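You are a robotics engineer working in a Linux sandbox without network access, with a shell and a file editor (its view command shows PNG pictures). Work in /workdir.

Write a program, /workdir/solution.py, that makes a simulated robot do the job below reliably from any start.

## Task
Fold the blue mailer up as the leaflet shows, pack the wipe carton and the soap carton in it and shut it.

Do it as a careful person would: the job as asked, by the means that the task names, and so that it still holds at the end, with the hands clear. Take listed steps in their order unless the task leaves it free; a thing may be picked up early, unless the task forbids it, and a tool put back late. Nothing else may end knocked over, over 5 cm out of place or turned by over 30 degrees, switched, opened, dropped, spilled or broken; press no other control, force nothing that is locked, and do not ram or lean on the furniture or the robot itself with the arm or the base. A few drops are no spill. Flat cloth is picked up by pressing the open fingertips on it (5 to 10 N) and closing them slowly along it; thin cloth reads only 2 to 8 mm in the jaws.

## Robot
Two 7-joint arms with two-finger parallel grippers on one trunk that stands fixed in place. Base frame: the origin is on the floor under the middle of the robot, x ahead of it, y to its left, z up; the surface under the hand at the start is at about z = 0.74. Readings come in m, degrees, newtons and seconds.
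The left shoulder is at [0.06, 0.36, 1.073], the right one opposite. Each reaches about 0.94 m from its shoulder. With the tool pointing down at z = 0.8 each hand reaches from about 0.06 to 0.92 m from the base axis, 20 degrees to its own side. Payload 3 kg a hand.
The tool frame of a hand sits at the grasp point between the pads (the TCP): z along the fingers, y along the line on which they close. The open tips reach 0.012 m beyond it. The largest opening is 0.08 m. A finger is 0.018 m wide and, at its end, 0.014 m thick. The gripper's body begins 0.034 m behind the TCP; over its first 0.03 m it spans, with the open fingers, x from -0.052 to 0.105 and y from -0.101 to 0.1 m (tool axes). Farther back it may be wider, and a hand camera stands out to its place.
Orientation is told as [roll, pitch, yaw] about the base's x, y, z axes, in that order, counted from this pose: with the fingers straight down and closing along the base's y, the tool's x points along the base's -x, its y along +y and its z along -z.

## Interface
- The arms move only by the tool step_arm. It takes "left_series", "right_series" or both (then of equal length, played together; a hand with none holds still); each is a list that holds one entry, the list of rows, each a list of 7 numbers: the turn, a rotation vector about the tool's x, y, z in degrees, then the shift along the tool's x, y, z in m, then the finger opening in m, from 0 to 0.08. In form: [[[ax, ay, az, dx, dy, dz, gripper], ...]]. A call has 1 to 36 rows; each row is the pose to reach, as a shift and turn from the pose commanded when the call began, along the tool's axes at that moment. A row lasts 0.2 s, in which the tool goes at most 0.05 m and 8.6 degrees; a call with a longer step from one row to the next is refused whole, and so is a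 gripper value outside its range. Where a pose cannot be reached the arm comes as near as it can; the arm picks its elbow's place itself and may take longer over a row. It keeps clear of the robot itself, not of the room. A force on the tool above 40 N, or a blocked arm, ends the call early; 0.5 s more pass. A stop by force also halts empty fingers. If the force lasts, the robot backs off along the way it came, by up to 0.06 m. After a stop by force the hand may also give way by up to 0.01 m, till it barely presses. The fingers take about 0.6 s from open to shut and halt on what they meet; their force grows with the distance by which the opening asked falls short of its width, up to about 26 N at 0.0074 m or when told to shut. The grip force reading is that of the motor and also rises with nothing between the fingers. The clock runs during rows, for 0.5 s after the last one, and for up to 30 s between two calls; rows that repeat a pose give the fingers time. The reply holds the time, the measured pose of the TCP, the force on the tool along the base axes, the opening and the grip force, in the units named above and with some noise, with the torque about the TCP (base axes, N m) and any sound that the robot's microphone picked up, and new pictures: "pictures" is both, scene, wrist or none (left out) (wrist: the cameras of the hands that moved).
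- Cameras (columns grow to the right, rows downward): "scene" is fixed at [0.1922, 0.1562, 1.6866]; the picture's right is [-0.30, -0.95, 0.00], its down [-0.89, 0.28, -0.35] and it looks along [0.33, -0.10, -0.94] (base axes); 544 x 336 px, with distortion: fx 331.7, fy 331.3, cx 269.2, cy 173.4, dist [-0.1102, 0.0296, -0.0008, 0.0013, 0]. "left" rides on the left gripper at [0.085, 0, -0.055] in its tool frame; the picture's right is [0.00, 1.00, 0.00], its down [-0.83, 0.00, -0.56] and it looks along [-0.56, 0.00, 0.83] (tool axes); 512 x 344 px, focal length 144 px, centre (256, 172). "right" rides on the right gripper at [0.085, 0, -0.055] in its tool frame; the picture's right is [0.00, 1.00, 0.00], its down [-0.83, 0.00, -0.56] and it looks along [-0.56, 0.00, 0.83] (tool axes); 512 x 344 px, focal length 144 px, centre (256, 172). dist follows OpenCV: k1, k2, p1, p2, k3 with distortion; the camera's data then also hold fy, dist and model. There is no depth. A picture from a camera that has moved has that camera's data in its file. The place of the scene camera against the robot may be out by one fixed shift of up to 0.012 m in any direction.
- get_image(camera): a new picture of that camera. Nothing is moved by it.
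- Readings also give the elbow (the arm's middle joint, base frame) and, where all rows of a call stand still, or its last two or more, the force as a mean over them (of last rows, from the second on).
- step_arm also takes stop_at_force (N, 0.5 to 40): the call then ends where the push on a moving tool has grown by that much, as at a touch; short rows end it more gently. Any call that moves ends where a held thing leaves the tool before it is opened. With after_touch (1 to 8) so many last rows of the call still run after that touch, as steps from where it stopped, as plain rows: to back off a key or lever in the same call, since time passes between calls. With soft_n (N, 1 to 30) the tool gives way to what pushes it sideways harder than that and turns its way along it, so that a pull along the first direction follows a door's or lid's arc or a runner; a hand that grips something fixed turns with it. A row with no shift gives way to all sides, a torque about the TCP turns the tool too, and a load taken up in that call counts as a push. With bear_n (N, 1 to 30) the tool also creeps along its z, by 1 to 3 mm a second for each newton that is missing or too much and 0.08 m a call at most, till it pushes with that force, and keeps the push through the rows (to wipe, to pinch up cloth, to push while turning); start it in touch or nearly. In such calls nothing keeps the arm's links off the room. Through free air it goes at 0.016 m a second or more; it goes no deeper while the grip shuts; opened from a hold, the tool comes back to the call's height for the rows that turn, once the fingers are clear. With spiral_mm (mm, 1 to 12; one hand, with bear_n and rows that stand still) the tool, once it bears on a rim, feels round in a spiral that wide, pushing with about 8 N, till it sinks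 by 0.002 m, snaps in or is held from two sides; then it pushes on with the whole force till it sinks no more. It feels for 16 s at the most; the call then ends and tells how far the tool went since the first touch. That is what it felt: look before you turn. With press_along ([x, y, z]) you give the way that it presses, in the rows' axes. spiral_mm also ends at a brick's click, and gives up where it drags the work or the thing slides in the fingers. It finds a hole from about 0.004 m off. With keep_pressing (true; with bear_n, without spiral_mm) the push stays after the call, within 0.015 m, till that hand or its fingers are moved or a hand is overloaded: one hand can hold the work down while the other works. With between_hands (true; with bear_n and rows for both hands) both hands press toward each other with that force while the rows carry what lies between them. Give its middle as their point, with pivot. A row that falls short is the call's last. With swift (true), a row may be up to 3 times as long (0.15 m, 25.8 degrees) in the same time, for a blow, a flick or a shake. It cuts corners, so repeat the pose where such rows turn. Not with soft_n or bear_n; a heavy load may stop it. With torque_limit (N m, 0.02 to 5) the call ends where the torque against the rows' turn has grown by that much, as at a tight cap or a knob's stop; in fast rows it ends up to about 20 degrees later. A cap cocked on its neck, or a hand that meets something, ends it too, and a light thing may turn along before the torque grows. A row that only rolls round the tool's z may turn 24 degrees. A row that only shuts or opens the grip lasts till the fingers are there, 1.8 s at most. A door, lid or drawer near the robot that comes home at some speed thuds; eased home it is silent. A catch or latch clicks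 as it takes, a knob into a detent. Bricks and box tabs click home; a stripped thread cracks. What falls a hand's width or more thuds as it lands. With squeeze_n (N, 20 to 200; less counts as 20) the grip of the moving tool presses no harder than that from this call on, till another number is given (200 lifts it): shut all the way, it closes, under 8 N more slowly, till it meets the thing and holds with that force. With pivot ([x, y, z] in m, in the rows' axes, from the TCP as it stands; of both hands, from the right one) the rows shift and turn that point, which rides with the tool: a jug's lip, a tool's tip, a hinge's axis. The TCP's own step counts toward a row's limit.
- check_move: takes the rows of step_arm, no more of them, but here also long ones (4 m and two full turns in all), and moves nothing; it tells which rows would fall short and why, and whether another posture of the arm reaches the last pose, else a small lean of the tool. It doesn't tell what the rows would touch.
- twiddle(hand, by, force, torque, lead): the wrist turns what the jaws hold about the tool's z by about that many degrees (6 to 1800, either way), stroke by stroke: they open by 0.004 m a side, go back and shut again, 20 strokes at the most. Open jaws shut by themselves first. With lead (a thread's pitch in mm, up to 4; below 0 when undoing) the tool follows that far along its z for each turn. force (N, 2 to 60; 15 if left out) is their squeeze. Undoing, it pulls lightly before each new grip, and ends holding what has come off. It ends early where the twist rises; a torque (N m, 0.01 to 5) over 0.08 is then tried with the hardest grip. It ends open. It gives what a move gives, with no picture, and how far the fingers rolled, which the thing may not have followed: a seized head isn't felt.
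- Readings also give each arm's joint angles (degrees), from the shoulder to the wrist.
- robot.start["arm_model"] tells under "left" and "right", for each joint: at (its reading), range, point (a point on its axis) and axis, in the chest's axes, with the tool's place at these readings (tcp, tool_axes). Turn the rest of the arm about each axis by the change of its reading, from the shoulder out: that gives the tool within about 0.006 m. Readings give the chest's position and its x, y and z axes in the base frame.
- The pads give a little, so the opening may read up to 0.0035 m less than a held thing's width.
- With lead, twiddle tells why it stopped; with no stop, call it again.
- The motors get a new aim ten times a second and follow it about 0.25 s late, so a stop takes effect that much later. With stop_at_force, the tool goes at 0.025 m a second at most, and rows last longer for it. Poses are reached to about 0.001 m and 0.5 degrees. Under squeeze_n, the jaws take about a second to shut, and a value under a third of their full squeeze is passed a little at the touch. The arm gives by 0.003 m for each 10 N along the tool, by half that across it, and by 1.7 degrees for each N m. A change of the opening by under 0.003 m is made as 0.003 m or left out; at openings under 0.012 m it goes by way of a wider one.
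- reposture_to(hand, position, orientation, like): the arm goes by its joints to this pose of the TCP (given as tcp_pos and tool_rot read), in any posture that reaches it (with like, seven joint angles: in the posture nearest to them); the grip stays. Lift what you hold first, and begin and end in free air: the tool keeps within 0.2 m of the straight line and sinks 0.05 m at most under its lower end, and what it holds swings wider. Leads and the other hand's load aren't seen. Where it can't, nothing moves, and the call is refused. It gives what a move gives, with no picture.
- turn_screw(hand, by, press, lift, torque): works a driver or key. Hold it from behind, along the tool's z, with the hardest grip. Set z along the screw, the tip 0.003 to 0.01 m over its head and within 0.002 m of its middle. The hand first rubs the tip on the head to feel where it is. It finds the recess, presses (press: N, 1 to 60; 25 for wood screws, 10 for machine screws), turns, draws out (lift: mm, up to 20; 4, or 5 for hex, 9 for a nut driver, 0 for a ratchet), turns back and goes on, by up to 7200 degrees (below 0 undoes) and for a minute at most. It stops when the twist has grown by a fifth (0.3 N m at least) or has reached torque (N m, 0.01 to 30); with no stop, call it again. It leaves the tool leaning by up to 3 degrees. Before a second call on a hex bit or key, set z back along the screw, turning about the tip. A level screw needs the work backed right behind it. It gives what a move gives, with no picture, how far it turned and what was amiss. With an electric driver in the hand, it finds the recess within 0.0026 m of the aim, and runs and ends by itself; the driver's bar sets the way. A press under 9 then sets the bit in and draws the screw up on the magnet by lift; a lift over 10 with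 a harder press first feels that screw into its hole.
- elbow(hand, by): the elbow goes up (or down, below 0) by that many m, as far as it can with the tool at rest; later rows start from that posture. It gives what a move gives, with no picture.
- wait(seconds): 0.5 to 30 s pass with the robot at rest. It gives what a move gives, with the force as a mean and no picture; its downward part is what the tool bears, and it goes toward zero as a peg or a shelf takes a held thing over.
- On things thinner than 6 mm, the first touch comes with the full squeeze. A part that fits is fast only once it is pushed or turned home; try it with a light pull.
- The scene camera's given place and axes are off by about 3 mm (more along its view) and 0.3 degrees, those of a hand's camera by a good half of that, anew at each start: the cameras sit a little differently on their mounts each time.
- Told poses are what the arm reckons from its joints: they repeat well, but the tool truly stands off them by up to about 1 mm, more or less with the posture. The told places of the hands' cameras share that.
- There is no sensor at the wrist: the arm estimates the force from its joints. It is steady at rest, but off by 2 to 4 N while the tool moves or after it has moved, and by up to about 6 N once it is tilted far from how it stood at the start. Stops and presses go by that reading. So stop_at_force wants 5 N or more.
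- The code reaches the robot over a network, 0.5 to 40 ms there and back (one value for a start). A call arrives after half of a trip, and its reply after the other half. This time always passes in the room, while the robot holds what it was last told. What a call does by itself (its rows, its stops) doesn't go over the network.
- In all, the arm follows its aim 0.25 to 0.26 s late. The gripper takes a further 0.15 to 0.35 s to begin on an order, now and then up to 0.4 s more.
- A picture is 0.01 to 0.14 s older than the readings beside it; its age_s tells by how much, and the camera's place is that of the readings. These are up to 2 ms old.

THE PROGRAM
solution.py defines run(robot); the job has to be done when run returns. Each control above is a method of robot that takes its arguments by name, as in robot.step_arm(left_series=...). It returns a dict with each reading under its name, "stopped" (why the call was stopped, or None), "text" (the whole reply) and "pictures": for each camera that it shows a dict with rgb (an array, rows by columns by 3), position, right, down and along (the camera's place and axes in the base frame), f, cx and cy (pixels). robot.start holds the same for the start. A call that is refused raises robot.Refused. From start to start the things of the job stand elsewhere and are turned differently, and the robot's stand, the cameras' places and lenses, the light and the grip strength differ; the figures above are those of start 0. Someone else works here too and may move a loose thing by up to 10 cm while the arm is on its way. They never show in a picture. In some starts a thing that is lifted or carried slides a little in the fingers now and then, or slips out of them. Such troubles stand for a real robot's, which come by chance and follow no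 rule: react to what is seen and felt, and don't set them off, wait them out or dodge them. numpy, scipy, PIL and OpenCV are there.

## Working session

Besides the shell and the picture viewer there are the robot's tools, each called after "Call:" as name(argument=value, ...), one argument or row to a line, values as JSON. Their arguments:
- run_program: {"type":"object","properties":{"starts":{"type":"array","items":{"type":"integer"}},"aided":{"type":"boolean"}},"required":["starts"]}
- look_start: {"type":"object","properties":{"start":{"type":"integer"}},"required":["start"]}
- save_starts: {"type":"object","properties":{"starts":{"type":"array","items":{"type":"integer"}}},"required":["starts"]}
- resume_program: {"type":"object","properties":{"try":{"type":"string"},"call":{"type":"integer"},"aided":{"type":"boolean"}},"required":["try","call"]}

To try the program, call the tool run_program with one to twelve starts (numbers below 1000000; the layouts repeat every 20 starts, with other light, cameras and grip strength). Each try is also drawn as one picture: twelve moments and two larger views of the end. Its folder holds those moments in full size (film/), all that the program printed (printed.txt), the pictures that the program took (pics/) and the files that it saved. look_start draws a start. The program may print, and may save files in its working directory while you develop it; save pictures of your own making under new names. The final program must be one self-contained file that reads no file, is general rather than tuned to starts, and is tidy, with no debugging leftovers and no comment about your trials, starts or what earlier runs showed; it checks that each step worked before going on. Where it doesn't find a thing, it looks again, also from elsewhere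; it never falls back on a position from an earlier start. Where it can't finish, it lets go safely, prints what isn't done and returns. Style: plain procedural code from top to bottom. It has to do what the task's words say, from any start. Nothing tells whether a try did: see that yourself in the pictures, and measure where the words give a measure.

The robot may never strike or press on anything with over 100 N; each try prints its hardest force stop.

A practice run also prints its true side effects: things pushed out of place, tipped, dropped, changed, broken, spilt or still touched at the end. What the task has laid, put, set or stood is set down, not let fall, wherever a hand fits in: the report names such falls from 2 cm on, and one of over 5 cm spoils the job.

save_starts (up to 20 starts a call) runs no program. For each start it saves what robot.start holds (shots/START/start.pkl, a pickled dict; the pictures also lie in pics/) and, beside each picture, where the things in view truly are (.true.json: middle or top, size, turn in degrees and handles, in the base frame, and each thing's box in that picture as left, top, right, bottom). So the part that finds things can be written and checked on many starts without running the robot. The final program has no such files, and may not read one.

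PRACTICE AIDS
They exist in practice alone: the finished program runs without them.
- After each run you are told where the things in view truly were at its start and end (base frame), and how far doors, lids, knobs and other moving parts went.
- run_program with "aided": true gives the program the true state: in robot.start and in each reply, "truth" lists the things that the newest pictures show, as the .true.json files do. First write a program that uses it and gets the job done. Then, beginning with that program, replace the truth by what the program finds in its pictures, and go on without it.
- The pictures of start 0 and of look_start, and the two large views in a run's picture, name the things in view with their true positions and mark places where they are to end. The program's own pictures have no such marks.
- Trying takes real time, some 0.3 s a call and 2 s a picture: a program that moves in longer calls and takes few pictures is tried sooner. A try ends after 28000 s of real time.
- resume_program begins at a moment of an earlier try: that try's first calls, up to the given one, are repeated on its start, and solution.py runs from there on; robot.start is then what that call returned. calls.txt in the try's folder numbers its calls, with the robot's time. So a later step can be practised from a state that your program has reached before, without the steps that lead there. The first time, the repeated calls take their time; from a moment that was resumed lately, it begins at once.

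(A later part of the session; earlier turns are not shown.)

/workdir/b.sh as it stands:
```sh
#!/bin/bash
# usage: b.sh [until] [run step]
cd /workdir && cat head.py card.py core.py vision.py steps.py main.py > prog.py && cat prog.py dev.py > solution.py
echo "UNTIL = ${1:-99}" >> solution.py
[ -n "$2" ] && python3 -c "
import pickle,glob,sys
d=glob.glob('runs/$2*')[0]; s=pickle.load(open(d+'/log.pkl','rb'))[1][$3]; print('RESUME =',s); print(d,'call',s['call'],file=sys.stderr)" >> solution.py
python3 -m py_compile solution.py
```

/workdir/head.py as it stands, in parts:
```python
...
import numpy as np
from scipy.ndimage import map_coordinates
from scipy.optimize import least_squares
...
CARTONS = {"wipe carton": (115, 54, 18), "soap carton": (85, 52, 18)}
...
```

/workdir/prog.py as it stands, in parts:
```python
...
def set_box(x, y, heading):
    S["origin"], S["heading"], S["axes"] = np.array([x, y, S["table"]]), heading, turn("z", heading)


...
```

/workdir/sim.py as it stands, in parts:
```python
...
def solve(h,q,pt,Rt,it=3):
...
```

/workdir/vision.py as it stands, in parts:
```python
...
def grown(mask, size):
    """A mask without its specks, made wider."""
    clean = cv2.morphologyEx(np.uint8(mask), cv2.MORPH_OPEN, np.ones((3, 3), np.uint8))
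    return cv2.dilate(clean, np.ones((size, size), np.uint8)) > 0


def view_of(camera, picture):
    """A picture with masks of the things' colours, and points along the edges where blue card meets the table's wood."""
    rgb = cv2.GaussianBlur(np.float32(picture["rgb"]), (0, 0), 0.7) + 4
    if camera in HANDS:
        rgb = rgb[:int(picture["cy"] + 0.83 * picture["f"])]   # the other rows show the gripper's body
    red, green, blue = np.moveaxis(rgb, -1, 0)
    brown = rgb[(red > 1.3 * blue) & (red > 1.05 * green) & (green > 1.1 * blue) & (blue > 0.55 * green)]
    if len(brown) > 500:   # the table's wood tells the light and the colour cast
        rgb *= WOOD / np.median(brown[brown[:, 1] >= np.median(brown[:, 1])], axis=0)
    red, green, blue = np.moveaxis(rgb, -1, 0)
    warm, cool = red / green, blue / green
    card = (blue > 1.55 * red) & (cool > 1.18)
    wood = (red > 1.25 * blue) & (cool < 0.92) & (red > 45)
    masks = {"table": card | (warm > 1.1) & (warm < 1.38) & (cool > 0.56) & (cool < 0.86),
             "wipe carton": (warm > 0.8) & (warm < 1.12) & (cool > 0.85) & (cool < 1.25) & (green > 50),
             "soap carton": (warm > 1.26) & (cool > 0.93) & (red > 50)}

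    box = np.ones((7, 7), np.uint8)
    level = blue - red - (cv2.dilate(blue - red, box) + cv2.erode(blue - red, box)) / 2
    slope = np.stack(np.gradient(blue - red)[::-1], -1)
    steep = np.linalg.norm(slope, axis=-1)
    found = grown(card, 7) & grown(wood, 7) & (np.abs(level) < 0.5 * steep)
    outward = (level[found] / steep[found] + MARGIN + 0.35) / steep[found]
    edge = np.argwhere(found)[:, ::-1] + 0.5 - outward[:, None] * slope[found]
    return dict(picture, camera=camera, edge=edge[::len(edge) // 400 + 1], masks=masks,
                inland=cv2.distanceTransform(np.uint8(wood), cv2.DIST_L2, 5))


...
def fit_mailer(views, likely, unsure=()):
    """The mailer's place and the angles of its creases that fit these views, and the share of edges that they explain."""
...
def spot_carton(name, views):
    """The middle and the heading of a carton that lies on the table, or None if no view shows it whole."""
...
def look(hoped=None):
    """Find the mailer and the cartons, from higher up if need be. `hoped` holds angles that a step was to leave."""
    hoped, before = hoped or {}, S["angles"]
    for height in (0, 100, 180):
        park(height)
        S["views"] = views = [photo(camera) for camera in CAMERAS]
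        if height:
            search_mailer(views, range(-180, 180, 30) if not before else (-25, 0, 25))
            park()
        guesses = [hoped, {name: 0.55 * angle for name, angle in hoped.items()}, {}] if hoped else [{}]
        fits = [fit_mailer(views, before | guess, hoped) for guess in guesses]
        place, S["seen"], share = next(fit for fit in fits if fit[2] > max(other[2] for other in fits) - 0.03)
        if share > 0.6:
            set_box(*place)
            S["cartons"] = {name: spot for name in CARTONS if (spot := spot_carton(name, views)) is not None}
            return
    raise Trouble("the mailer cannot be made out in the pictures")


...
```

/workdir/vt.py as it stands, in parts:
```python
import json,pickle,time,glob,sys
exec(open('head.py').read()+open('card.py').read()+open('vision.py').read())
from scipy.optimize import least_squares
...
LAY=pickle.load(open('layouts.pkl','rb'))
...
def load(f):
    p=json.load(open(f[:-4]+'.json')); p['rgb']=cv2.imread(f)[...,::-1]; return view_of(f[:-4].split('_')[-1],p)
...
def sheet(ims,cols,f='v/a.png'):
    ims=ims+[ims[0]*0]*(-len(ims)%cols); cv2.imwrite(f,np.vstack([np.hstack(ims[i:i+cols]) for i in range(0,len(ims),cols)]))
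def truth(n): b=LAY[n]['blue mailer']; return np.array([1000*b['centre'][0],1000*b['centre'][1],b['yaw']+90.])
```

View /workdir/v/a.png

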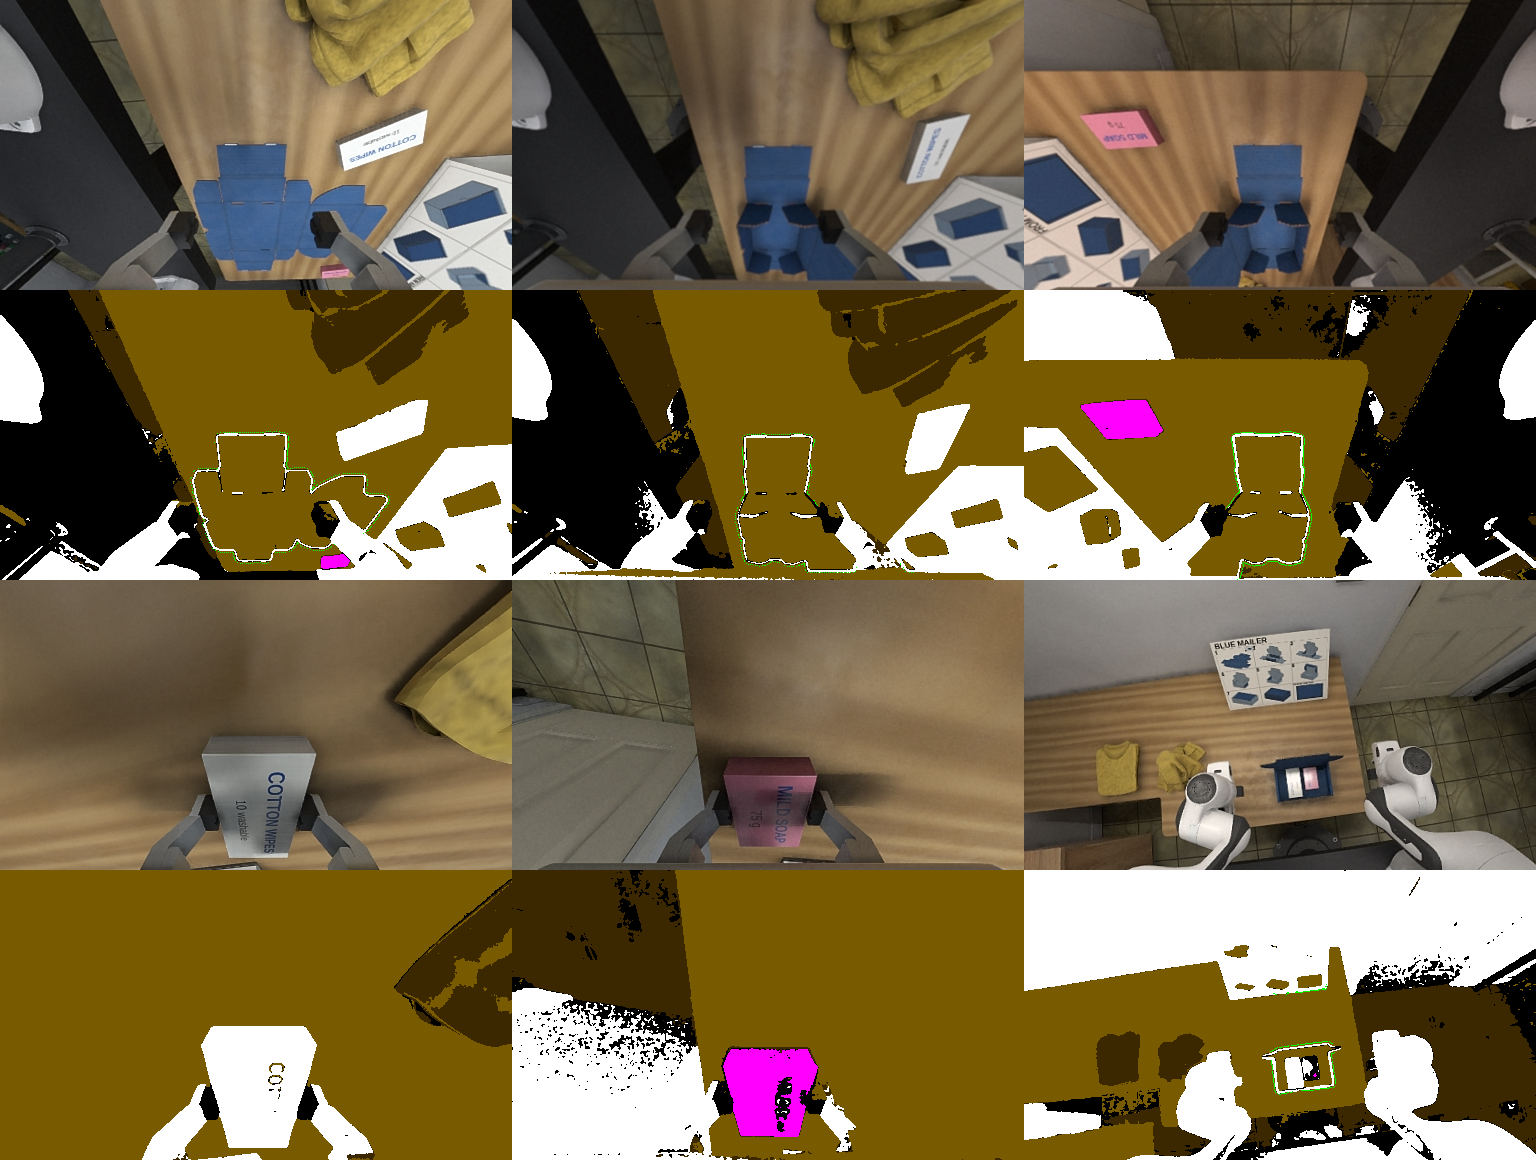

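```bash
cd /workdir && python3 - <<'E'
from vt import *
ims=[]
for f in ['runs/054_start121/pics/169_left.png','runs/054_start121/pics/170_right.png','runs/054_start163/pics/003_left.png','runs/054_start146/pics/317_right.png']+['shots/%d/pics/000_%s.png'%(n,h) for n in range(0,40,3) for h in('left','right')]:
    p=json.load(open(f[:-4]+'.json')); im=cv2.imread(f)
    ys=p['cy']+p['f']*np.linspace(.6,1,81); xs=p['cx']+p['f']*np.linspace(-1.5,1.5,380)
    o=cv2.remap(im,*np.float32(np.meshgrid(xs,ys)),cv2.INTER_LINEAR); o[46,::4]=(0,255,0); o[30,::4]=(0,0,255); cv2.putText(o,'%.0f'%p['f'],(3,75),0,.5,(255,255,255)); ims.append(o)
sheet(ims,4)
E
```

```text
(no output)
```

View /workdir/v/a.png

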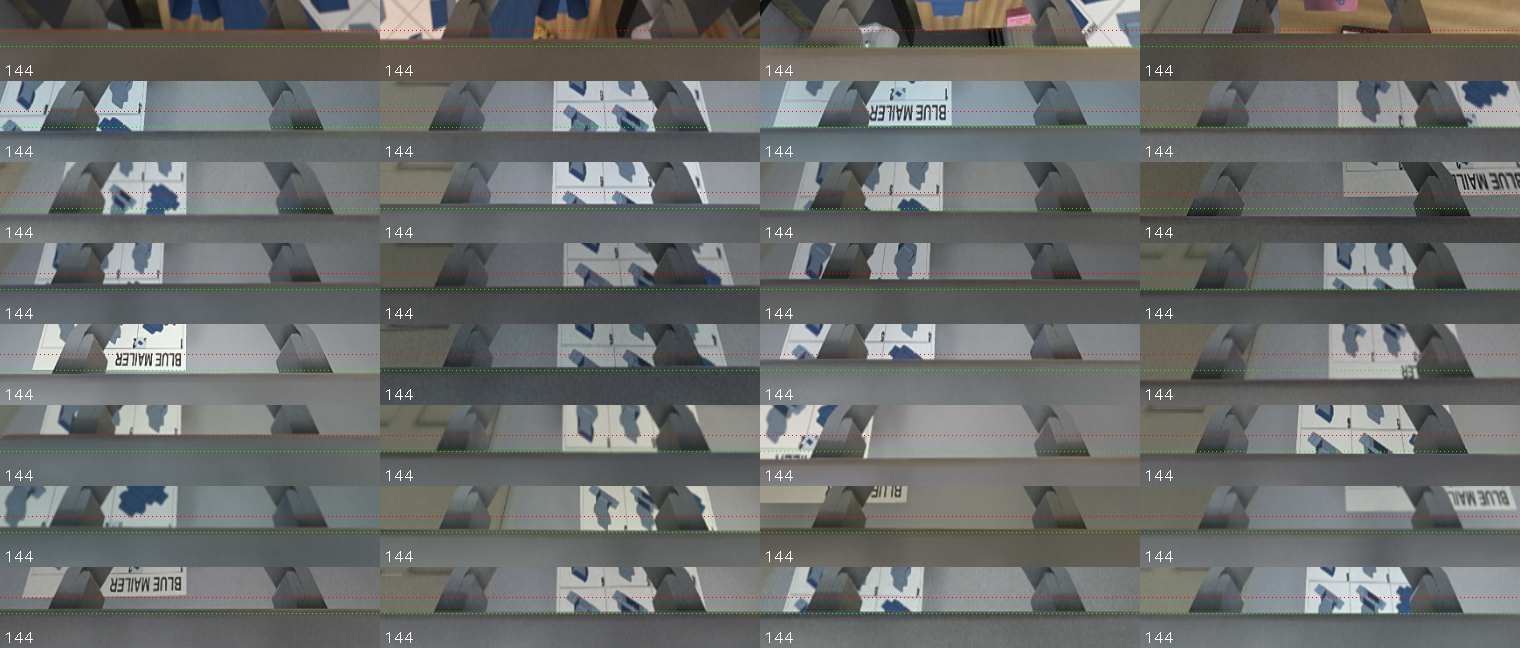

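```bash
cd /workdir && python3 - <<'E'
s=open('vision.py').read()
s=s.replace('0.83 * picture["f"]','0.72 * picture["f"]')
s=s.replace('''    masks = {"table": card''','''    pale = grown((warm > 0.8) & (warm < 1.12) & (cool > 0.85) & (cool < 1.25) & (green > 50), 1)
    masks = {"table": card''')
s=s.replace('''(warm > 0.8) & (warm < 1.12) & (cool > 0.85) & (cool < 1.25) & (green > 50),
''','''binary_propagation(grown(pale & (blue > 130), 1), mask=pale),
''')
s=s.replace('(warm > 1.26) & (cool > 0.93)','(warm > 1.2) & (cool > 0.93)')
s=s.replace("fit_mailer(views, before | guess, hoped) for","fit_mailer(views, before | guess, [name for name in hoped if hoped[name]]) for")
open('vision.py','w').write(s)
s=open('head.py').read()
s=s.replace('import map_coordinates','import binary_propagation, map_coordinates')
open('head.py','w').write(s)
E
OMP_NUM_THREADS=1 python3 t9.py '054_start1*' > o1.txt; grep -c . o1.txt; grep -E 'IN|[0-9][0-9]\.|[4-9]\.' o1.txt; echo; grep -E ' 9 .*left' o1.txt | grep -v '\['
cat > t11.py <<'E'
from vt import *
def job(n):
    st=pickle.load(open(f'shots/{n}/start.pkl','rb')); T=LAY[n%20]; set_box(*truth(n%20)); o='%2d'%n
    views=[view_of(c,p) for c,p in st['pictures'].items()]
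    for name in CARTONS:
        o+=' |'
        for v in views:
            sp=spot_carton(name,[v]); o+=' %4s'%('-' if sp is None else '%.0f'%np.linalg.norm(sp[:2]-1000*np.array(T[name]['centre'][:2])))
    p,a,q=fit_mailer(views,{}); return o+' %s q%.2f'%(p-truth(n%20),q)
import multiprocessing as mp
r=mp.Pool(2).map(job,range(40))
for i in range(20): print('%-62s'%r[i],r[i+20])
E
OMP_NUM_THREADS=1 python3 t11.py
```

```text
112
146  9 279_left      |    0.00 [95.2 28.5 -6.9]       |    0.00                       
146  9 296_left      |    0.00 [151.2  15.4  -9.1]    |    0.00                       
146  9 298_right     | IN 0.00                        |    0.00 [1.3 2.3 0.2]         
146  9 299_scene     | IN 0.00                        |    0.00 [ 0.2  0.9 -0.5]      
146  9 304_left      | IN 0.19                        |    0.00                       
146  9 305_right     | IN 0.57                        |    0.00 [ 0.6  2.1 -0.5]      
146  9 306_scene     | IN 0.43 [1.3 0.5 1.5]          |    0.00 [0.4 1.6 2.3]         
146 10 312_right     | IN 0.00                        |    0.00 [-0.7  0.6 -0. ]      
146 10 314_right     | IN 0.00                        |    0.00 [-0.5  1.9  0.2]      
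146 10 317_right     | IN 0.00                        |    0.00 [256.6  84.8   9.2]   
146 10 319_left      | IN 0.19                        | IN 0.00                       
146 10 320_scene     | IN 0.43 [0.4 0.9 0. ]          | IN 0.00                       
146 10 325_left      | IN 0.20                        | IN 0.38 [-2.  -9.5  0. ]      
146 10 326_right     | IN 0.43 [ 1.5 12.   0. ]       | IN 0.17                       
146 10 327_scene     | IN 0.56                        | IN 0.07                       
146 11 329_left      | IN 0.20                        | IN 0.37 [-2. -8.  0.]         
146 11 330_right     | IN 0.43 [ 0.7 10.5  0. ]       | IN 0.19                       
146 11 331_scene     | IN 0.56                        | IN 0.07                       
163  9 255_left      |    0.00 [-1.2  1.7  0. ]       |    0.00 [ 16.5  19.4 -84.5]   

146  9 304_left      | IN 0.19                        |    0.00                       
 0 |   16   10    - |    -    3   27 [0.7 0.  0.3] q0.66       20 |    -    5    3 |    -    2    4 [-0.6  0.4  0.3] q0.80
 1 |    -    7    4 |    6    2   10 [-0.9  1.2 -0.2] q0.69    21 |    -    9    2 |    -    5    - [-0.6  0.9  0.1] q0.89
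 2 |    -    7    5 |    6    2    3 [ 1.7  2.8 -0.6] q0.88    22 |   20    4    4 |   15    3    5 [ 2.4 -0.8 -0.4] q0.63
 3 |    -    1    2 |    -    3    4 [0.9 0.2 0.3] q0.85       23 |   11   14    2 |    9    5    - [1.3 4.4 0.1] q0.79
 4 |    -    8    5 |   16    2    5 [ 0.8 -1.   0.1] q0.68    24 |    -    7    5 |    3    3    7 [ 1.4  2.5 -0.1] q0.80
 5 |    8    2    2 |   10    4    - [-0.6 -0.9  0.1] q0.72    25 |    -    -    4 |    -    1    - [0.8 0.4 0.2] q0.66
 6 |    -    4    6 |    -    3    - [-0.2  0.6 -0.3] q0.66    26 |   10    1    8 |   17    2    - [-1.  -3.2 -0.3] q0.79
 7 |    -    6    1 |   10    1    3 [-1.5  0.2  0.1] q0.65    27 |    5    -    3 |    -    5    - [-0.6  0.2  0.1] q0.69
 8 |   11    8    2 |   14    5    - [ 0.7 -0.5  0.3] q0.65    28 |    -    5    2 |    3    4    - [-0.1  2.   0.1] q0.85
 9 |    -    6    3 |   13    0    3 [-0.8  1.4 -0.2] q0.68    29 |    8    7    3 |   12    2    6 [-0.7 -1.7 -0.7] q0.62
10 |   22    2    4 |   23    3    5 [ 1.9 -0.7 -0.1] q0.70    30 |    -    -    1 |   13    6    - [ 0.7  2.7 -0.2] q0.61
11 |    -    -    4 |    -    3    3 [ 0.7  2.3 -0.6] q0.69    31 |    9    -    5 |    -    4    2 [ 2.1  0.4 -0.6] q0.65
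12 |   10    1    - |    -    1    - [-1.4 -1.5 -0.1] q0.71    32 |    3    6    5 |    -    5    6 [-0.5 -0.3 -0.4] q0.76
13 |    -    7    2 |    5    2    4 [-2.1  3.2  0.3] q0.75    33 |   11    2    2 |    8    2    1 [1.  0.1 0.4] q0.74
14 |    7    -    4 |    -    5    2 [ 1.7 -1.1  0. ] q0.68    34 |    -    4    3 |    -    2    4 [-0.5 -0.4 -0.1] q0.82
15 |    7    8    2 |    -    4    - [0.5 1.6 0.3] q0.80       35 |    -    4    1 |    8    4    - [-1.7 -0.1  0. ] q0.63
16 |    3    3    3 |    8    3    4 [ 0.2 -1.4  0.1] q0.79    36 |    3    3    3 |    -    3    3 [-2.2 -0.2 -0.3] q0.87
17 |    -    4    5 |    -    1    6 [0.5 1.9 0.7] q0.76       37 |    -    2    5 |    -    2    8 [-0.5 -1.3  0.4] q0.76
18 |    -    -    3 |    -    3    1 [-0.4  1.3  0.3] q0.79    38 |    -   16    3 |    6    2   10 [-0.5 -1.4  0.3] q0.63
19 |    7    -    1 |    6    -    - [-0.   0.1 -0.5] q0.85    39 |    -    8    5 |    -    4    - [-1.2 -1.6 -0.4] q0.81
```

```bash
cd /workdir && grep -l check_move runs/*/calls.txt; grep -h -i -E "fall short|posture|would" runs/*/printed.txt | cut -c1-330 | sort | uniq | head -14; python3 - <<'E'
import pickle,numpy as np
LAY=pickle.load(open('layouts.pkl','rb'))
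for n in range(20):
    b=LAY[n]['blue mailer']; print(n,np.round(1000*np.array(b['centre'][:2])),round(b['yaw']+90),end=' ; ')
print()
for run,last in (('054_start100',32),('054_start146',60)):
  L=pickle.load(open('runs/%s/log.pkl'%run,'rb'))[0]
  for e in L:
    if e['n']<last and ('left_series' in e['k'] or e['k'].get('hand')=='left'): r=e['r']; print(e['n'],e['name'][:4],np.round(1000*np.array(r['left_tcp_pos'])).astype(int),np.round(r['left_tool_rot']).astype(int),np.round(r['left_joint angles']).astype(int),[l[:150] for l in r['text'].splitlines() if 'reach' in l or 'stop' in l][:1])
E
```

```text
 !80 left hand out of reach, approached as far as the arm can: row 6 (row 6: the arm would meet the robot's body; short by 0.003 m and 
 [0 -0.0 0.85] [1 -0.0 0.84] !38 left hand out of reach, approached as far as the arm can: row 13 (row 13: the arm would meet the robot's body; short by 0.014 m an
TEXT ['left hand out of reach, approached as far as the arm can: row 4 (row 4: the arm would meet the other arm; short by 0.003 m and 3.0 degrees)', 'stops so far: 2, the hardest at 40 N'] ['stopped', 'text', 't', 'chest position', 'chest axes', 'stops so far', 'truth', 'pictures']
TEXT ['right hand out of reach, approached as far as the arm can: row 1 (row 1: the arm would meet the other arm; short by 0.004 m and 0.0 degrees)', 'stops so far: 2, the hardest at 40 N'] ['stopped', 'text', 't', 'chest position', 'chest axes', 'stops so far', 'truth', 'pictures']
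TEXT ['right hand out of reach, approached as far as the arm can: row 6 (row 6: the arm would meet the other arm; short by 0.004 m and 0.0 degrees)', 'stops so far: 2, the hardest at 40 N'] ['stopped', 'text', 't', 'chest position', 'chest axes', 'stops so far', 'truth', 'pictures']
0 [433. 154.] -25 ; 1 [437. -40.] 12 ; 2 [413.  49.] 1 ; 3 [379. -13.] -4 ; 4 [432. -17.] 10 ; 5 [448.  64.] -4 ; 6 [433. 148.] -29 ; 7 [411.  22.] 0 ; 8 [384. -18.] -20 ; 9 [390.  20.] -6 ; 10 [424. -37.] 3 ; 11 [474.   8.] -5 ; 12 [441. 170.] -38 ; 13 [399. -24.] -15 ; 14 [520.  10.] 0 ; 15 [521.  33.] -4 ; 16 [418. -28.] -7 ; 17 [458.  27.] -19 ; 18 [419.  86.] -14 ; 19 [449.   3.] -19 ; 
1 step [517 390 912] [   0    0 -114] [   8    0  -12  145    0   35 -118] []
5 step [ 518  389 1062] [   0    0 -114] [   8  -15  -11  136   -3   59 -116] []
6 repo [ 517  390 1062] [   0    0 -115] [-109   41  114  134  -39   71  -88] []
7 step [517 390 912] [   0    0 -115] [-94  34  88 142 -48  48 -84] []
16 step [321 259 778] [ -1  -2 158] [-130  -10  165  170   43    3 -210] ['left hand out of reach, approached as far as the arm can: row 14 (row 14: joint 3, 7 at its end (1 is at the shoulder); short by 0.011 m and 0.0 degre']
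17 step [322 258 775] [ -1  -3 158] [-130  -11  165  170   43    3 -210] ['left hand out of reach, approached as far as the arm can: row 10 (row 10: joint 3, 7 at its end (1 is at the shoulder); short by 0.003 m and 1.0 degre']
18 step [321 258 774] [ -2  -3 158] [-129  -11  164  170   42    3 -209] ['left hand out of reach, approached as far as the arm can: row 1 (row 1: joint 3, 7 at its end (1 is at the shoulder); short by 0.018 m and 1.0 degrees']
19 step [321 258 774] [ -2  -3 158] [-129  -11  164  170   42    3 -209] []
20 step [ 520  389 1031] [   0    0 -115] [-126   21  125  138  -21   57 -102] []
22 step [520 389 911] [   0    0 -115] [-114   -3  111  144    4   35 -122] []
26 step [ 519  387 1060] [   0    0 -115] [-126   25  126  135  -22   62 -101] []
27 repo [ 517  388 1062] [   0    0 -114] [-109   40  114  134  -39   71  -88] []
28 step [518 388 912] [   0    0 -114] [-93  34  88 142 -48  48 -84] []
1 step [540 378 912] [   0    0 -119] [  -1    4   -2  141    0   36 -122] []
5 step [ 538  377 1063] [   0    0 -119] [   0  -11   -2  132    0   59 -121] []
6 repo [ 538  377 1062] [   0    0 -119] [-102   41  110  130  -41   72  -90] []
7 step [537 377 913] [   0    0 -119] [-87  39  85 137 -52  52 -85] []
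16 step [331 263 808] [ -1  -2 153] [ -56   -2   78  174    1    9 -187] ['left hand out of reach, approached as far as the arm can: row 13 (row 13: joint 4 at its end (1 is at the shoulder); short by 0.015 m and 0.0 degrees)']
17 step [331 263 786] [ -1  -2 153] [-124   -8  155  171   34    5 -210] []
18 step [331 263 779] [ -1  -2 153] [-134  -10  165  170   34    3 -210] ['left hand out of reach, approached as far as the arm can: row 18 (row 18: joint 3, 7 at its end (1 is at the shoulder); short by 0.003 m and 1.0 degre']
19 step [331 263 777] [ -2  -2 153] [-133  -10  164  170   34    3 -209] ['left hand out of reach, approached as far as the arm can: row 1 (row 1: joint 3, 7 at its end (1 is at the shoulder); short by 0.013 m and 0.0 degrees']
20 step [332 262 777] [ -1  -3 153] [-132  -10  163  170   32    3 -208] []
21 step [ 539  377 1031] [   0    0 -119] [-127   15  126  134  -14   56 -110] []
23 step [538 377 911] [   0    0 -119] [-124   -7  122  141   10   36 -128] []
27 step [ 538  378 1061] [   0    0 -119] [-126   19  127  132  -17   61 -108] []
28 repo [ 537  378 1062] [   0    0 -119] [-102   42  110  130  -41   72  -90] []
29 step [536 377 912] [   0    0 -119] [-88  39  85 138 -53  53 -85] []
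38 step [330 263 807] [ -1  -2 153] [ -70    1   86  174  -16    8 -175] ["left hand out of reach, approached as far as the arm can: row 13 (row 13: the arm would meet the robot's body; short by 0.014 m and 0.0 degrees)"]
39 step [330 262 786] [ -1  -2 154] [ -20    9   27  169  -52    7 -149] []
40 step [330 262 764] [ -1  -2 154] [ -12   16   15  164  -71    6 -133] []
41 step [330 263 753] [ -1  -2 153] [ -12   19   14  162  -80    6 -126] []
42 step [336 260 754] [ -1  -2 154] [ -12   19   15  161  -77    7 -128] []
43 step [337 259 754] [ -1  -2 154] [ -12   19   15  161  -76    7 -128] []
44 step [338 258 754] [ -1  -2 154] [ -12   19   16  161  -75    7 -128] []
45 step [338 258 754] [ -1  -2 153] [ -12   19   16  161  -75    7 -129] []
46 step [339 258 754] [ -1  -2 153] [ -13   19   16  161  -74    7 -130] []
47 step [339 258 754] [ -1  -2 153] [ -13   19   17  161  -72    8 -132] []
48 step [340 258 758] [  6  -2 153] [ -27   20   27  163  -58    6 -150] []
49 step [340 258 758] [  6   0 149] [ -24   21   23  163  -63    3 -150] []
50 step [362 244 800] [  0   0 151] [ -25    8   37  167  -31    9 -166] []
51 step [339 256 786] [  0   0 151] [ -15   10   21  168  -50    4 -153] []
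52 step [340 257 866] [  0   0 151] [  44  -18  -31  174  -23   24 -174] []
53 step [539 376 913] [   0    0 -119] [  34    4  -35  141    4   36 -124] []
57 step [ 536  374 1062] [   0    0 -119] [  35  -14  -35  133   -9   59 -113] []
58 repo [ 536  375 1062] [   0    0 -119] [-95  53 109 129 -50  80 -83] []
59 step [536 374 913] [   0    0 -119] [-88  54  88 136 -64  64 -78] []
```

```bash
cd /workdir && cat ikfit.py | head -40; cat kin.py | head -30; ./b.sh; cat > t12.py <<'E'
import pickle,numpy as np,glob,kin,sim
from scipy.spatial.transform import Rotation as Rot
np.set_printoptions(precision=0,suppress=True,linewidth=200)
D=[]
for run in sorted(glob.glob('runs/05*/log.pkl')+glob.glob('runs/04[5-9]*/log.pkl')):
    try: L=pickle.load(open(run,'rb'))[0]; L[0]['k']
    except Exception: continue
    for a,e in zip(L,L[1:]):
        for h in('left','right'):
            if h+'_series' in e['k'] and not e['r']['stopped']:
                q0=np.array(a['r'][h+'_joint angles']); q1=np.array(e['r'][h+'_joint angles']); c=e['c'][h]
                rows=[(c[0]/1000+c[1]@r[3:6],c[1]@Rot.from_rotvec(r[:3],degrees=True).as_matrix()) for r in e['k'][h+'_series'][0]]
                D.append((run[5:-8],e['n'],h,q0,q1,rows,'reach' in e['r']['text']))
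pickle.dump(D,open('ikdata.pkl','wb')); print(len(D)); out=[]
for run,n,h,q0,q1,rows,bad in D:
    if abs(q1-q0).max()<10: continue
    q=q0
    for r in rows: q,_=sim.solve(h,q,*r)
    out.append((abs(q-q1).max(),run,n,h,len(rows),q0,q1,q,bad))
print(np.percentile([o[0] for o in out],[50,75,90,95,99]),len(out))
for o in sorted(out,key=lambda o:-o[0])[:16]: print(*o[1:])
E
OMP_NUM_THREADS=1 python3 t12.py
```

```text
import numpy as np, pickle, kin, sys, io, contextlib
from scipy.spatial.transform import Rotation as Rot
def segments(run):
    L=pickle.load(open(f'runs/{run}/log.pkl','rb')); out=[]
    for (r0,c0),(r1,c1) in zip(L,L[1:]):
        for h in ('left','right'):
            q0,q1=np.array(r0[h+'_joint angles']),np.array(r1[h+'_joint angles'])
            if abs(q1-q0).max()>3: out.append((h,q0,q1,r1['t']-r0['t']))
    return out
g={}; exec(open('core.py').read(),g)
def nullv(h,q):
    p,R,P,A=kin.fk(h,q); J=kin.jac(P,A,p); return np.linalg.svd(J)[2][-1]
def track(h,q0,q1,W=np.ones(7),n=30):
    p0,R0=kin.fk(h,q0)[:2]; p1,R1=kin.fk(h,q1)[:2]
    a0,a1=g['attitude'](h,R0),g['attitude'](h,R1); q=q0.copy()
    for t in list(np.linspace(0,1,n)[1:])+[1,1]:
        pt=p0+(p1-p0)*t; Rt=g['turn']('ZYX',a0+(a1-a0)*t)@g['DOWN']
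        p,R,P,A=kin.fk(h,q); J=kin.jac(P,A,p)
        e=np.r_[pt-p,Rot.from_matrix(Rt@R.T).as_rotvec()]
        q=q+np.degrees(W*(J.T@np.linalg.solve((J*W)@J.T+1e-6*np.eye(6),e)))
    return q
if __name__=='__main__':
  for run in sys.argv[1:]:
    for h,q0,q1,dt in segments(run):
        q=track(h,q0,q1)
        print(h[0],'%.1f'%dt,np.round(q0).astype(int),np.round(q1).astype(int),np.round(q1-q).astype(int))
import numpy as np, pickle
from scipy.spatial.transform import Rotation as Rot
np.set_printoptions(precision=3,suppress=True,linewidth=200)
AM=pickle.load(open('/workdir/shots/0/start.pkl','rb'))['arm_model']; CH=np.array([0,0,1.073])
def rodr(a,t):
    K=np.array([[0,-a[2],a[1]],[a[2],0,-a[0]],[-a[1],a[0],0]]); return np.eye(3)+np.sin(t)*K+(1-np.cos(t))*K@K
def fk(h,q):
    m=AM[h]; R=np.eye(3); t=CH.copy(); P=[];A=[]
    for i in range(7):
        a=np.array(m['axis'][i]); a/=np.linalg.norm(a); p=np.array(m['point'][i])
        P.append(R@p+t); A.append(R@a)
        Q=rodr(a,np.radians(q[i]-m['at'][i])); t=t+R@(p-Q@p); R=R@Q
    return R@np.array(m['tcp'])+t, R@np.array(m['tool_axes']).T, np.array(P), np.array(A)
def jac(P,A,p): return np.vstack([np.cross(A,p-P).T,A.T])
if __name__=='__main__':
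    for h,q,Fs in (('left',[18.6, 33.9, 16.3, 122.6, 4.9, 43.2, -149.6],[(9.7,.4,5.7),(-1,1.3,12.7)]),('right',[36.8, 26.5, 18.1, 142.9, -33.7, 14.2, 85.2],[(-15.7,-2.4,3.4),(-10.3,-1.8,1.9)])):
        p,R,P,A=fk(h,q); print(p)
        J=jac(P,A,p); Jt=jac(P,A,p+.012*R[:,2])
        for K in ([600,600,600,600,250,150,50],[600]*4+[100]*3,[1000,1000,1000,1000,250,100,50]):
            C=J@np.diag(1/np.array(K))@Jt[:3].T
            for F in Fs: print(h,K,F,1000*C[:3]@F,np.degrees(C[3:]@F))
1638
[ 1.  1.  2.  3. 63.] 877
054_start100 58 left 17 [-94.  34.  88. 142. -48.  48. -84.] [-128.  -10.  164.  170.   43.    3. -209.] [ -65.   41.   61.  162.  -95.   37. -116.] True
054_start100 16 left 17 [-94.  34.  88. 142. -48.  48. -84.] [-130.  -10.  165.  170.   43.    3. -210.] [ -66.   41.   61.  162.  -95.   37. -118.] True
054_start100 37 left 17 [-93.  34.  88. 142. -48.  48. -84.] [-129.  -10.  164.  170.   42.    3. -210.] [ -66.   41.   61.  162.  -95.   37. -117.] True
054_start146 17 left 36 [ -56.   -2.   78.  174.    1.    9. -187.] [-124.   -8.  155.  171.   34.    5. -210.] [ -35.   11.   39.  168.  -57.   10. -145.] False
054_start146 16 left 17 [-87.  39.  85. 138. -52.  52. -85.] [ -56.   -2.   78.  174.    1.    9. -187.] [ -71.   47.   63.  161.  -96.   43. -125.] True
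054_start146 38 left 17 [-88.  39.  85. 138. -53.  52. -85.] [ -70.    1.   86.  174.  -16.    8. -175.] [ -71.   47.   64.  161.  -96.   44. -124.] True
054_start100 79 left 17 [-93.  34.  88. 142. -48.  48. -83.] [ -74.    2.   90.  174.  -25.    9. -161.] [ -63.   41.   60.  162.  -95.   37. -115.] True
054_start146 52 left 10 [ -15.   10.   21.  168.  -50.    4. -153.] [  44.  -18.  -31.  174.  -23.   24. -174.] [  -7.  -18.   36.  174.   27.   24. -207.] False
054_start100 20 left 19 [-129.  -11.  164.  170.   42.    3. -209.] [-126.   21.  125.  138.  -21.   57. -102.] [ -69.  -27.   62.  137.   27.   59. -139.] False
054_start100 41 left 19 [-129.  -11.  164.  170.   42.    3. -209.] [-126.   22.  125.  138.  -21.   57. -102.] [ -69.  -27.   62.  137.   28.   59. -139.] False
054_start100 62 left 19 [-126.  -12.  162.  170.   43.    4. -208.] [-125.   23.  124.  138.  -23.   58. -100.] [ -69.  -28.   62.  138.   29.   60. -140.] False
048_start12 11 left 17 [-79.  43.  80. 129. -54.  56. -94.] [ -28.   20.   24.  160.  -76.   10. -146.] [ -79.   51.   65.  159.  -96.   48. -142.] False
049_start14 257 left 14 [137.  48. -52. 130.  82.  22. -24.] [110. -18. -63. 133. -19.  57.  14.] [127. -39. -75. 132. -41.  67.  31.] False
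054_start146 39 left 36 [ -70.    1.   86.  174.  -16.    8. -175.] [ -20.    9.   27.  169.  -52.    7. -149.] [ -33.   11.   37.  168.  -59.    9. -144.] False
048_start14 235 right 15 [-17. -14.  37. 159.  16.  33. -84.] [-75. -24. 133. 150.  36.   7.  27.] [-78. -23. 135. 150.  28.   6.  32.] False
048_start14 253 right 15 [-15. -14.  34. 159.  14.  33. -83.] [-77. -24. 135. 148.  30.   8.  32.] [-80. -23. 136. 149.  23.   7.  37.] False
```

```bash
cd /workdir && cat > t13.py <<'E'
import pickle,numpy as np,glob,kin,sim
np.set_printoptions(precision=0,suppress=True,linewidth=200)
D=pickle.load(open('ikdata.pkl','rb'))
def d(h,q): p,R,P,A=kin.fk(h,q); return np.round(q).astype(int),'elb',1000*P[3],'wr',1000*P[4],'tcp',1000*p
for run,n,h,q0,q1,rows,bad in D:
    if (run,n,h) in (('054_start100',16,'left'),('048_start12',11,'left'),('049_start14',257,'left')):
        L=pickle.load(open('runs/%s/log.pkl'%run,'rb'))[0]; i=[e['n'] for e in L].index(n); print(run,'dt',L[i]['r']['t']-L[i-1]['r']['t'],len(rows)*.2+.5, L[i]['w'][-3:]); print(' other',*d('right',np.array(L[i]['r']['right_joint angles'])))
        q=q0; print(' start',*d(h,q))
        for k,r in enumerate(rows):
            qq,_=sim.solve(h,q,*r)
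            if k%2: print('      ',*d(h,qq),round(abs(qq-q).max()))
            q=qq
        print(' real ',*d(h,q1))
for h in ('left','right'):
  E=np.array([1000*kin.fk(h,x[4])[2][3] for x in D if x[2]==h]); print(h,np.unique(np.round(E[abs(E[:,1])>480][:,:2]/20)*20,axis=0).astype(int).tolist())
E
python3 t13.py; ls runs/054_start100/ runs/054_start100/film | head -30
```

```text
048_start12 dt 5.399999999999999 3.9000000000000004 ['move:166', 'raise_flap:550', 'raise_front_wall:647']
 other [ 20  60  33  84 -11  45 -94] elb [ 334. -210. 1168.] wr [506.  70. 953.] tcp [507. 181. 757.]
 start [-79  43  80 129 -54  56 -94] elb [ 183.  568. 1293.] wr [ 506.  428. 1119.] tcp [579. 379. 912.]
       [ -84   45   83  136  -58   55 -105] elb [ 164.  580. 1291.] wr [ 472.  420. 1107.] tcp [539. 364. 899.] 6
       [ -89   46   86  143  -62   55 -116] elb [ 147.  590. 1288.] wr [ 438.  410. 1095.] tcp [499. 350. 887.] 6
       [ -93   48   89  150  -66   55 -127] elb [ 132.  599. 1283.] wr [ 404.  399. 1083.] tcp [458. 335. 874.] 5
       [ -95   49   90  156  -70   55 -138] elb [ 119.  606. 1279.] wr [ 371.  388. 1071.] tcp [418. 320. 862.] 5
       [ -98   50   91  162  -75   55 -148] elb [ 110.  611. 1276.] wr [ 338.  376. 1059.] tcp [378. 305. 849.] 5
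       [ -93   49   83  164  -83   51 -150] elb [ 130.  608. 1274.] wr [ 325.  371. 1028.] tcp [357. 298. 818.] 8
       [ -81   50   68  160  -94   48 -143] elb [ 177.  607. 1252.] wr [335. 375. 977.] tcp [357. 298. 767.] 7
       [ -80   51   66  159  -96   48 -142] elb [ 182.  609. 1246.] wr [336. 375. 970.] tcp [357. 298. 759.] 1
 real  [ -28   20   24  160  -76   10 -146] elb [ 234.  417. 1344.] wr [332. 374. 966.] tcp [358. 299. 756.]
049_start14 dt 5.100000000000023 3.3000000000000003 ['move:172', 'get_clear:202']
 other [-96  69  98 154 -73  75 -51] elb [ 110. -658. 1198.] wr [ 379. -382. 1119.] tcp [ 426. -309.  912.]
 start [137  48 -52 130  82  22 -24] elb [ -93.  129. 1245.] wr [ 91. -73. 962.] tcp [ 215. -146.  789.]
       [146  42 -61 136  73  23 -18] elb [-100.  164. 1280.] wr [  85.  -53. 1010.] tcp [ 205. -135.  838.] 5
       [159  38 -78 140  58  29  -8] elb [-104.  212. 1313.] wr [  93.  -40. 1086.] tcp [ 205. -135.  915.] 9
       [159  -4 -87 143 -32  22  55] elb [ 104.  288. 1389.] wr [ 178.    0. 1133.] tcp [ 207. -136.  955.] 45
       [140 -25 -66 138 -43  46  57] elb [ 189.  370. 1373.] wr [ 214.   10. 1218.] tcp [ 233. -113. 1030.] 4
       [134 -32 -68 138 -43  53  48] elb [ 213.  409. 1357.] wr [ 269.   44. 1224.] tcp [ 289.  -69. 1031.] 4
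       [130 -37 -70 136 -42  60  40] elb [ 226.  439. 1343.] wr [ 323.   75. 1232.] tcp [ 344.  -26. 1031.] 4
       [127 -39 -75 132 -41  67  31] elb [ 233.  456. 1333.] wr [ 378.  104. 1239.] tcp [ 400.   18. 1032.] 4
 real  [110 -18 -63 133 -19  57  14] elb [ 150.  392. 1385.] wr [ 358.   93. 1238.] tcp [ 401.   18. 1031.]
054_start100 dt 5.799999999999997 3.9000000000000004 ['move:172', 'raise_flap:567', 'raise_front_wall:666']
 other [  30   57   22   83    1   50 -112] elb [ 311. -181. 1179.] wr [498.  88. 962.] tcp [494. 179. 756.]
 start [-94  34  88 142 -48  48 -84] elb [ 131.  544. 1333.] wr [ 441.  434. 1119.] tcp [517. 389. 912.]
       [-97  37  91 148 -53  48 -94] elb [ 118.  556. 1328.] wr [ 413.  419. 1107.] tcp [482. 366. 899.] 5
       [ -99   39   94  153  -58   48 -104] elb [ 109.  566. 1322.] wr [ 385.  402. 1095.] tcp [446. 342. 887.] 5
       [-100   41   95  159  -62   48 -113] elb [ 104.  574. 1316.] wr [ 358.  385. 1083.] tcp [410. 318. 874.] 5
       [-100   43   96  164  -66   48 -122] elb [ 106.  578. 1312.] wr [ 332.  366. 1071.] tcp [375. 295. 862.] 4
       [ -98   43   96  168  -71   47 -130] elb [ 114.  579. 1310.] wr [ 307.  346. 1059.] tcp [339. 271. 849.] 4
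       [ -87   39   86  168  -78   41 -129] elb [ 151.  559. 1315.] wr [ 300.  337. 1028.] tcp [321. 259. 818.] 10
       [ -69   39   64  163  -92   37 -120] elb [ 211.  546. 1295.] wr [315. 340. 977.] tcp [321. 259. 767.] 10
       [ -67   41   62  162  -94   37 -118] elb [ 219.  549. 1287.] wr [317. 340. 969.] tcp [321. 259. 759.] 1
 real  [-130  -10  165  170   43    3 -210] elb [ 163.  272. 1370.] wr [239. 241. 986.] tcp [321. 260. 777.]
left [[20, 480], [40, 540], [40, 560], [60, 540], [60, 560], [80, 580], [100, 480], [100, 500], [100, 600], [100, 620], [120, 500], [120, 520], [120, 540], [120, 600], [120, 620], [120, 640], [140, 480], [140, 500], [140, 520], [140, 540], [140, 580], [140, 600], [140, 620], [140, 640], [140, 660], [160, 540], [160, 560], [160, 600], [160, 620], [160, 640], [160, 660], [180, 520], [180, 560], [180, 580], [180, 620], [200, 540], [200, 560], [200, 580], [200, 600], [200, 620], [220, 560], [220, 580], [220, 600], [220, 620], [220, 640], [240, 520], [240, 540], [240, 580], [240, 600], [240, 620], [260, 520], [260, 560], [260, 580], [260, 600], [260, 620], [280, 520], [280, 540], [280, 560], [280, 580], [280, 600], [300, 480], [300, 500], [300, 520], [300, 540], [300, 560], [300, 580], [320, 480], [320, 500], [320, 540], [320, 560], [340, 480], [340, 500], [340, 520], [340, 540]]
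right [[20, -680], [20, -660], [80, -580], [100, -660], [100, -640], [100, -600], [100, -580], [120, -660], [120, -640], [120, -620], [120, -600], [120, -560], [120, -540], [120, -480], [140, -640], [140, -620], [140, -600], [140, -580], [140, -560], [140, -540], [140, -520], [160, -660], [160, -640], [160, -620], [160, -600], [160, -580], [180, -640], [180, -620], [180, -600], [180, -520], [200, -620], [200, -560], [200, -540], [220, -640], [220, -620], [220, -580], [220, -560], [220, -540], [220, -500], [240, -640], [240, -620], [240, -600], [240, -580], [240, -560], [240, -540], [240, -520], [260, -620], [260, -600], [260, -580], [260, -560], [260, -540], [260, -520], [260, -500], [280, -580], [280, -560], [280, -540], [280, -520], [280, -500], [300, -560], [300, -540], [300, -520], [300, -500], [300, -480], [320, -560], [320, -540], [320, -520], [320, -500], [320, -480], [340, -500], [340, -480]]
runs/054_start100/:
calls.txt
film
film.png
log.pkl
pics
printed.txt
solution.py

runs/054_start100/film:
00_0s.png
01_15s.png
02_26s.png
03_47s.png
04_56s.png
05_69s.png
06_85s.png
07_95s.png
08_108s.png
09_133s.png
10_148s.png
11_162s.png
```

```bash
cd /workdir && cat > t14.py <<'E'
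import pickle,numpy as np,kin
np.set_printoptions(precision=0,suppress=True,linewidth=200)
def m(h,q):
    p,R,P,A=kin.fk(h,np.array(q,float)); P=P*1000; y=A[5]*(-80 if h=='left' else 80); f=(P[3]-P[5]); 
    return np.array([np.linalg.norm(P[5]+y+f*k-P[1]) for k in (0,.15,.3)]+[np.linalg.norm(P[5]-P[1]),np.hypot(*(P[5]+y-P[1])[:2])])
for q in ([-70,1,86,174,-16,8,-175],[-74,2,90,174,-25,9,-161],[44,-18,-31,174,-23,24,-174],[-20,9,27,169,-52,7,-149],[-12,16,15,164,-71,6,-133],[-12,19,14,162,-80,6,-126],[-15,10,21,168,-50,4,-153],[-28,20,24,160,-76,10,-146],[-56,-2,78,174,1,9,-187],[-130,-10,165,170,43,3,-210],[-93,49,83,164,-83,51,-150],[-98,50,91,162,-75,55,-148],[-87,39,86,168,-78,41,-129],[-67,41,62,162,-94,37,-118]): print(q,m('left',q))
D=pickle.load(open('ikdata.pkl','rb'))
for h in('left','right'):
    o=sorted([(m(h,x[4])[0],x[0],x[1],np.round(x[4]),m(h,x[4])) for x in D if x[2]==h and not (x[0] in('054_start100','054_start146') and x[1]<90)],key=lambda o:o[0])
    for x in o[:40:8]: print(h,*x[1:])
E
python3 t14.py
```

```text
[-70, 1, 86, 174, -16, 8, -175] [207. 181. 173. 212. 199.]
[-74, 2, 90, 174, -25, 9, -161] [195. 169. 161. 212. 187.]
[44, -18, -31, 174, -23, 24, -174] [198. 172. 164. 213. 198.]
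[-20, 9, 27, 169, -52, 7, -149] [190. 160. 147. 241. 174.]
[-12, 16, 15, 164, -71, 6, -133] [203. 169. 151. 269. 177.]
[-12, 19, 14, 162, -80, 6, -126] [211. 176. 156. 281. 180.]
[-15, 10, 21, 168, -50, 4, -153] [198. 167. 154. 247. 181.]
[-28, 20, 24, 160, -76, 10, -146] [223. 188. 167. 292. 197.]
[-56, -2, 78, 174, 1, 9, -187] [228. 204. 195. 213. 221.]
[-130, -10, 165, 170, 43, 3, -210] [293. 269. 257. 235. 279.]
[-93, 49, 83, 164, -83, 51, -150] [199. 164. 146. 269. 193.]
[-98, 50, 91, 162, -75, 55, -148] [213. 178. 158. 281. 212.]
[-87, 39, 86, 168, -78, 41, -129] [177. 143. 129. 247. 172.]
[-67, 41, 62, 162, -94, 37, -118] [209. 174. 154. 281. 183.]
left 048_start12 22 [ -30.   12.   29.  166.  -52.    7. -168.] [210. 178. 162. 261. 194.]
left 048_start12 17 [ -28.   21.   25.  159.  -74.   11. -147.] [232. 196. 174. 299. 205.]
left 049_start14 230 [-78.  57. 109. 157. -73.  32.  15.] [242. 206. 182. 308. 233.]
left 054_start163 35 [-75.  49.  84. 156. -72.  43. -22.] [246. 210. 187. 312. 245.]
left 048_start12 243 [-93.  54. 101. 156. -64.  62. -26.] [250. 215. 191. 312. 246.]
right 051_start14 265 [-92.  34. 105. 166. -58.  34.   6.] [204. 172. 156. 261. 204.]
right 054_start121 139 [ -53.   54.   66.  157. -113.   46.   85.] [245. 210. 187. 309. 214.]
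right 054_start163 235 [-92.  65.  99. 155. -71.  71. -29.] [256. 220. 195. 322. 252.]
right 054_start121 101 [-94.  41. 104. 156. -55.  50. -34.] [259. 224. 201. 313. 255.]
right 054_start163 283 [-92.  64.  99. 154. -70.  70. -30.] [259. 223. 198. 325. 255.]
```

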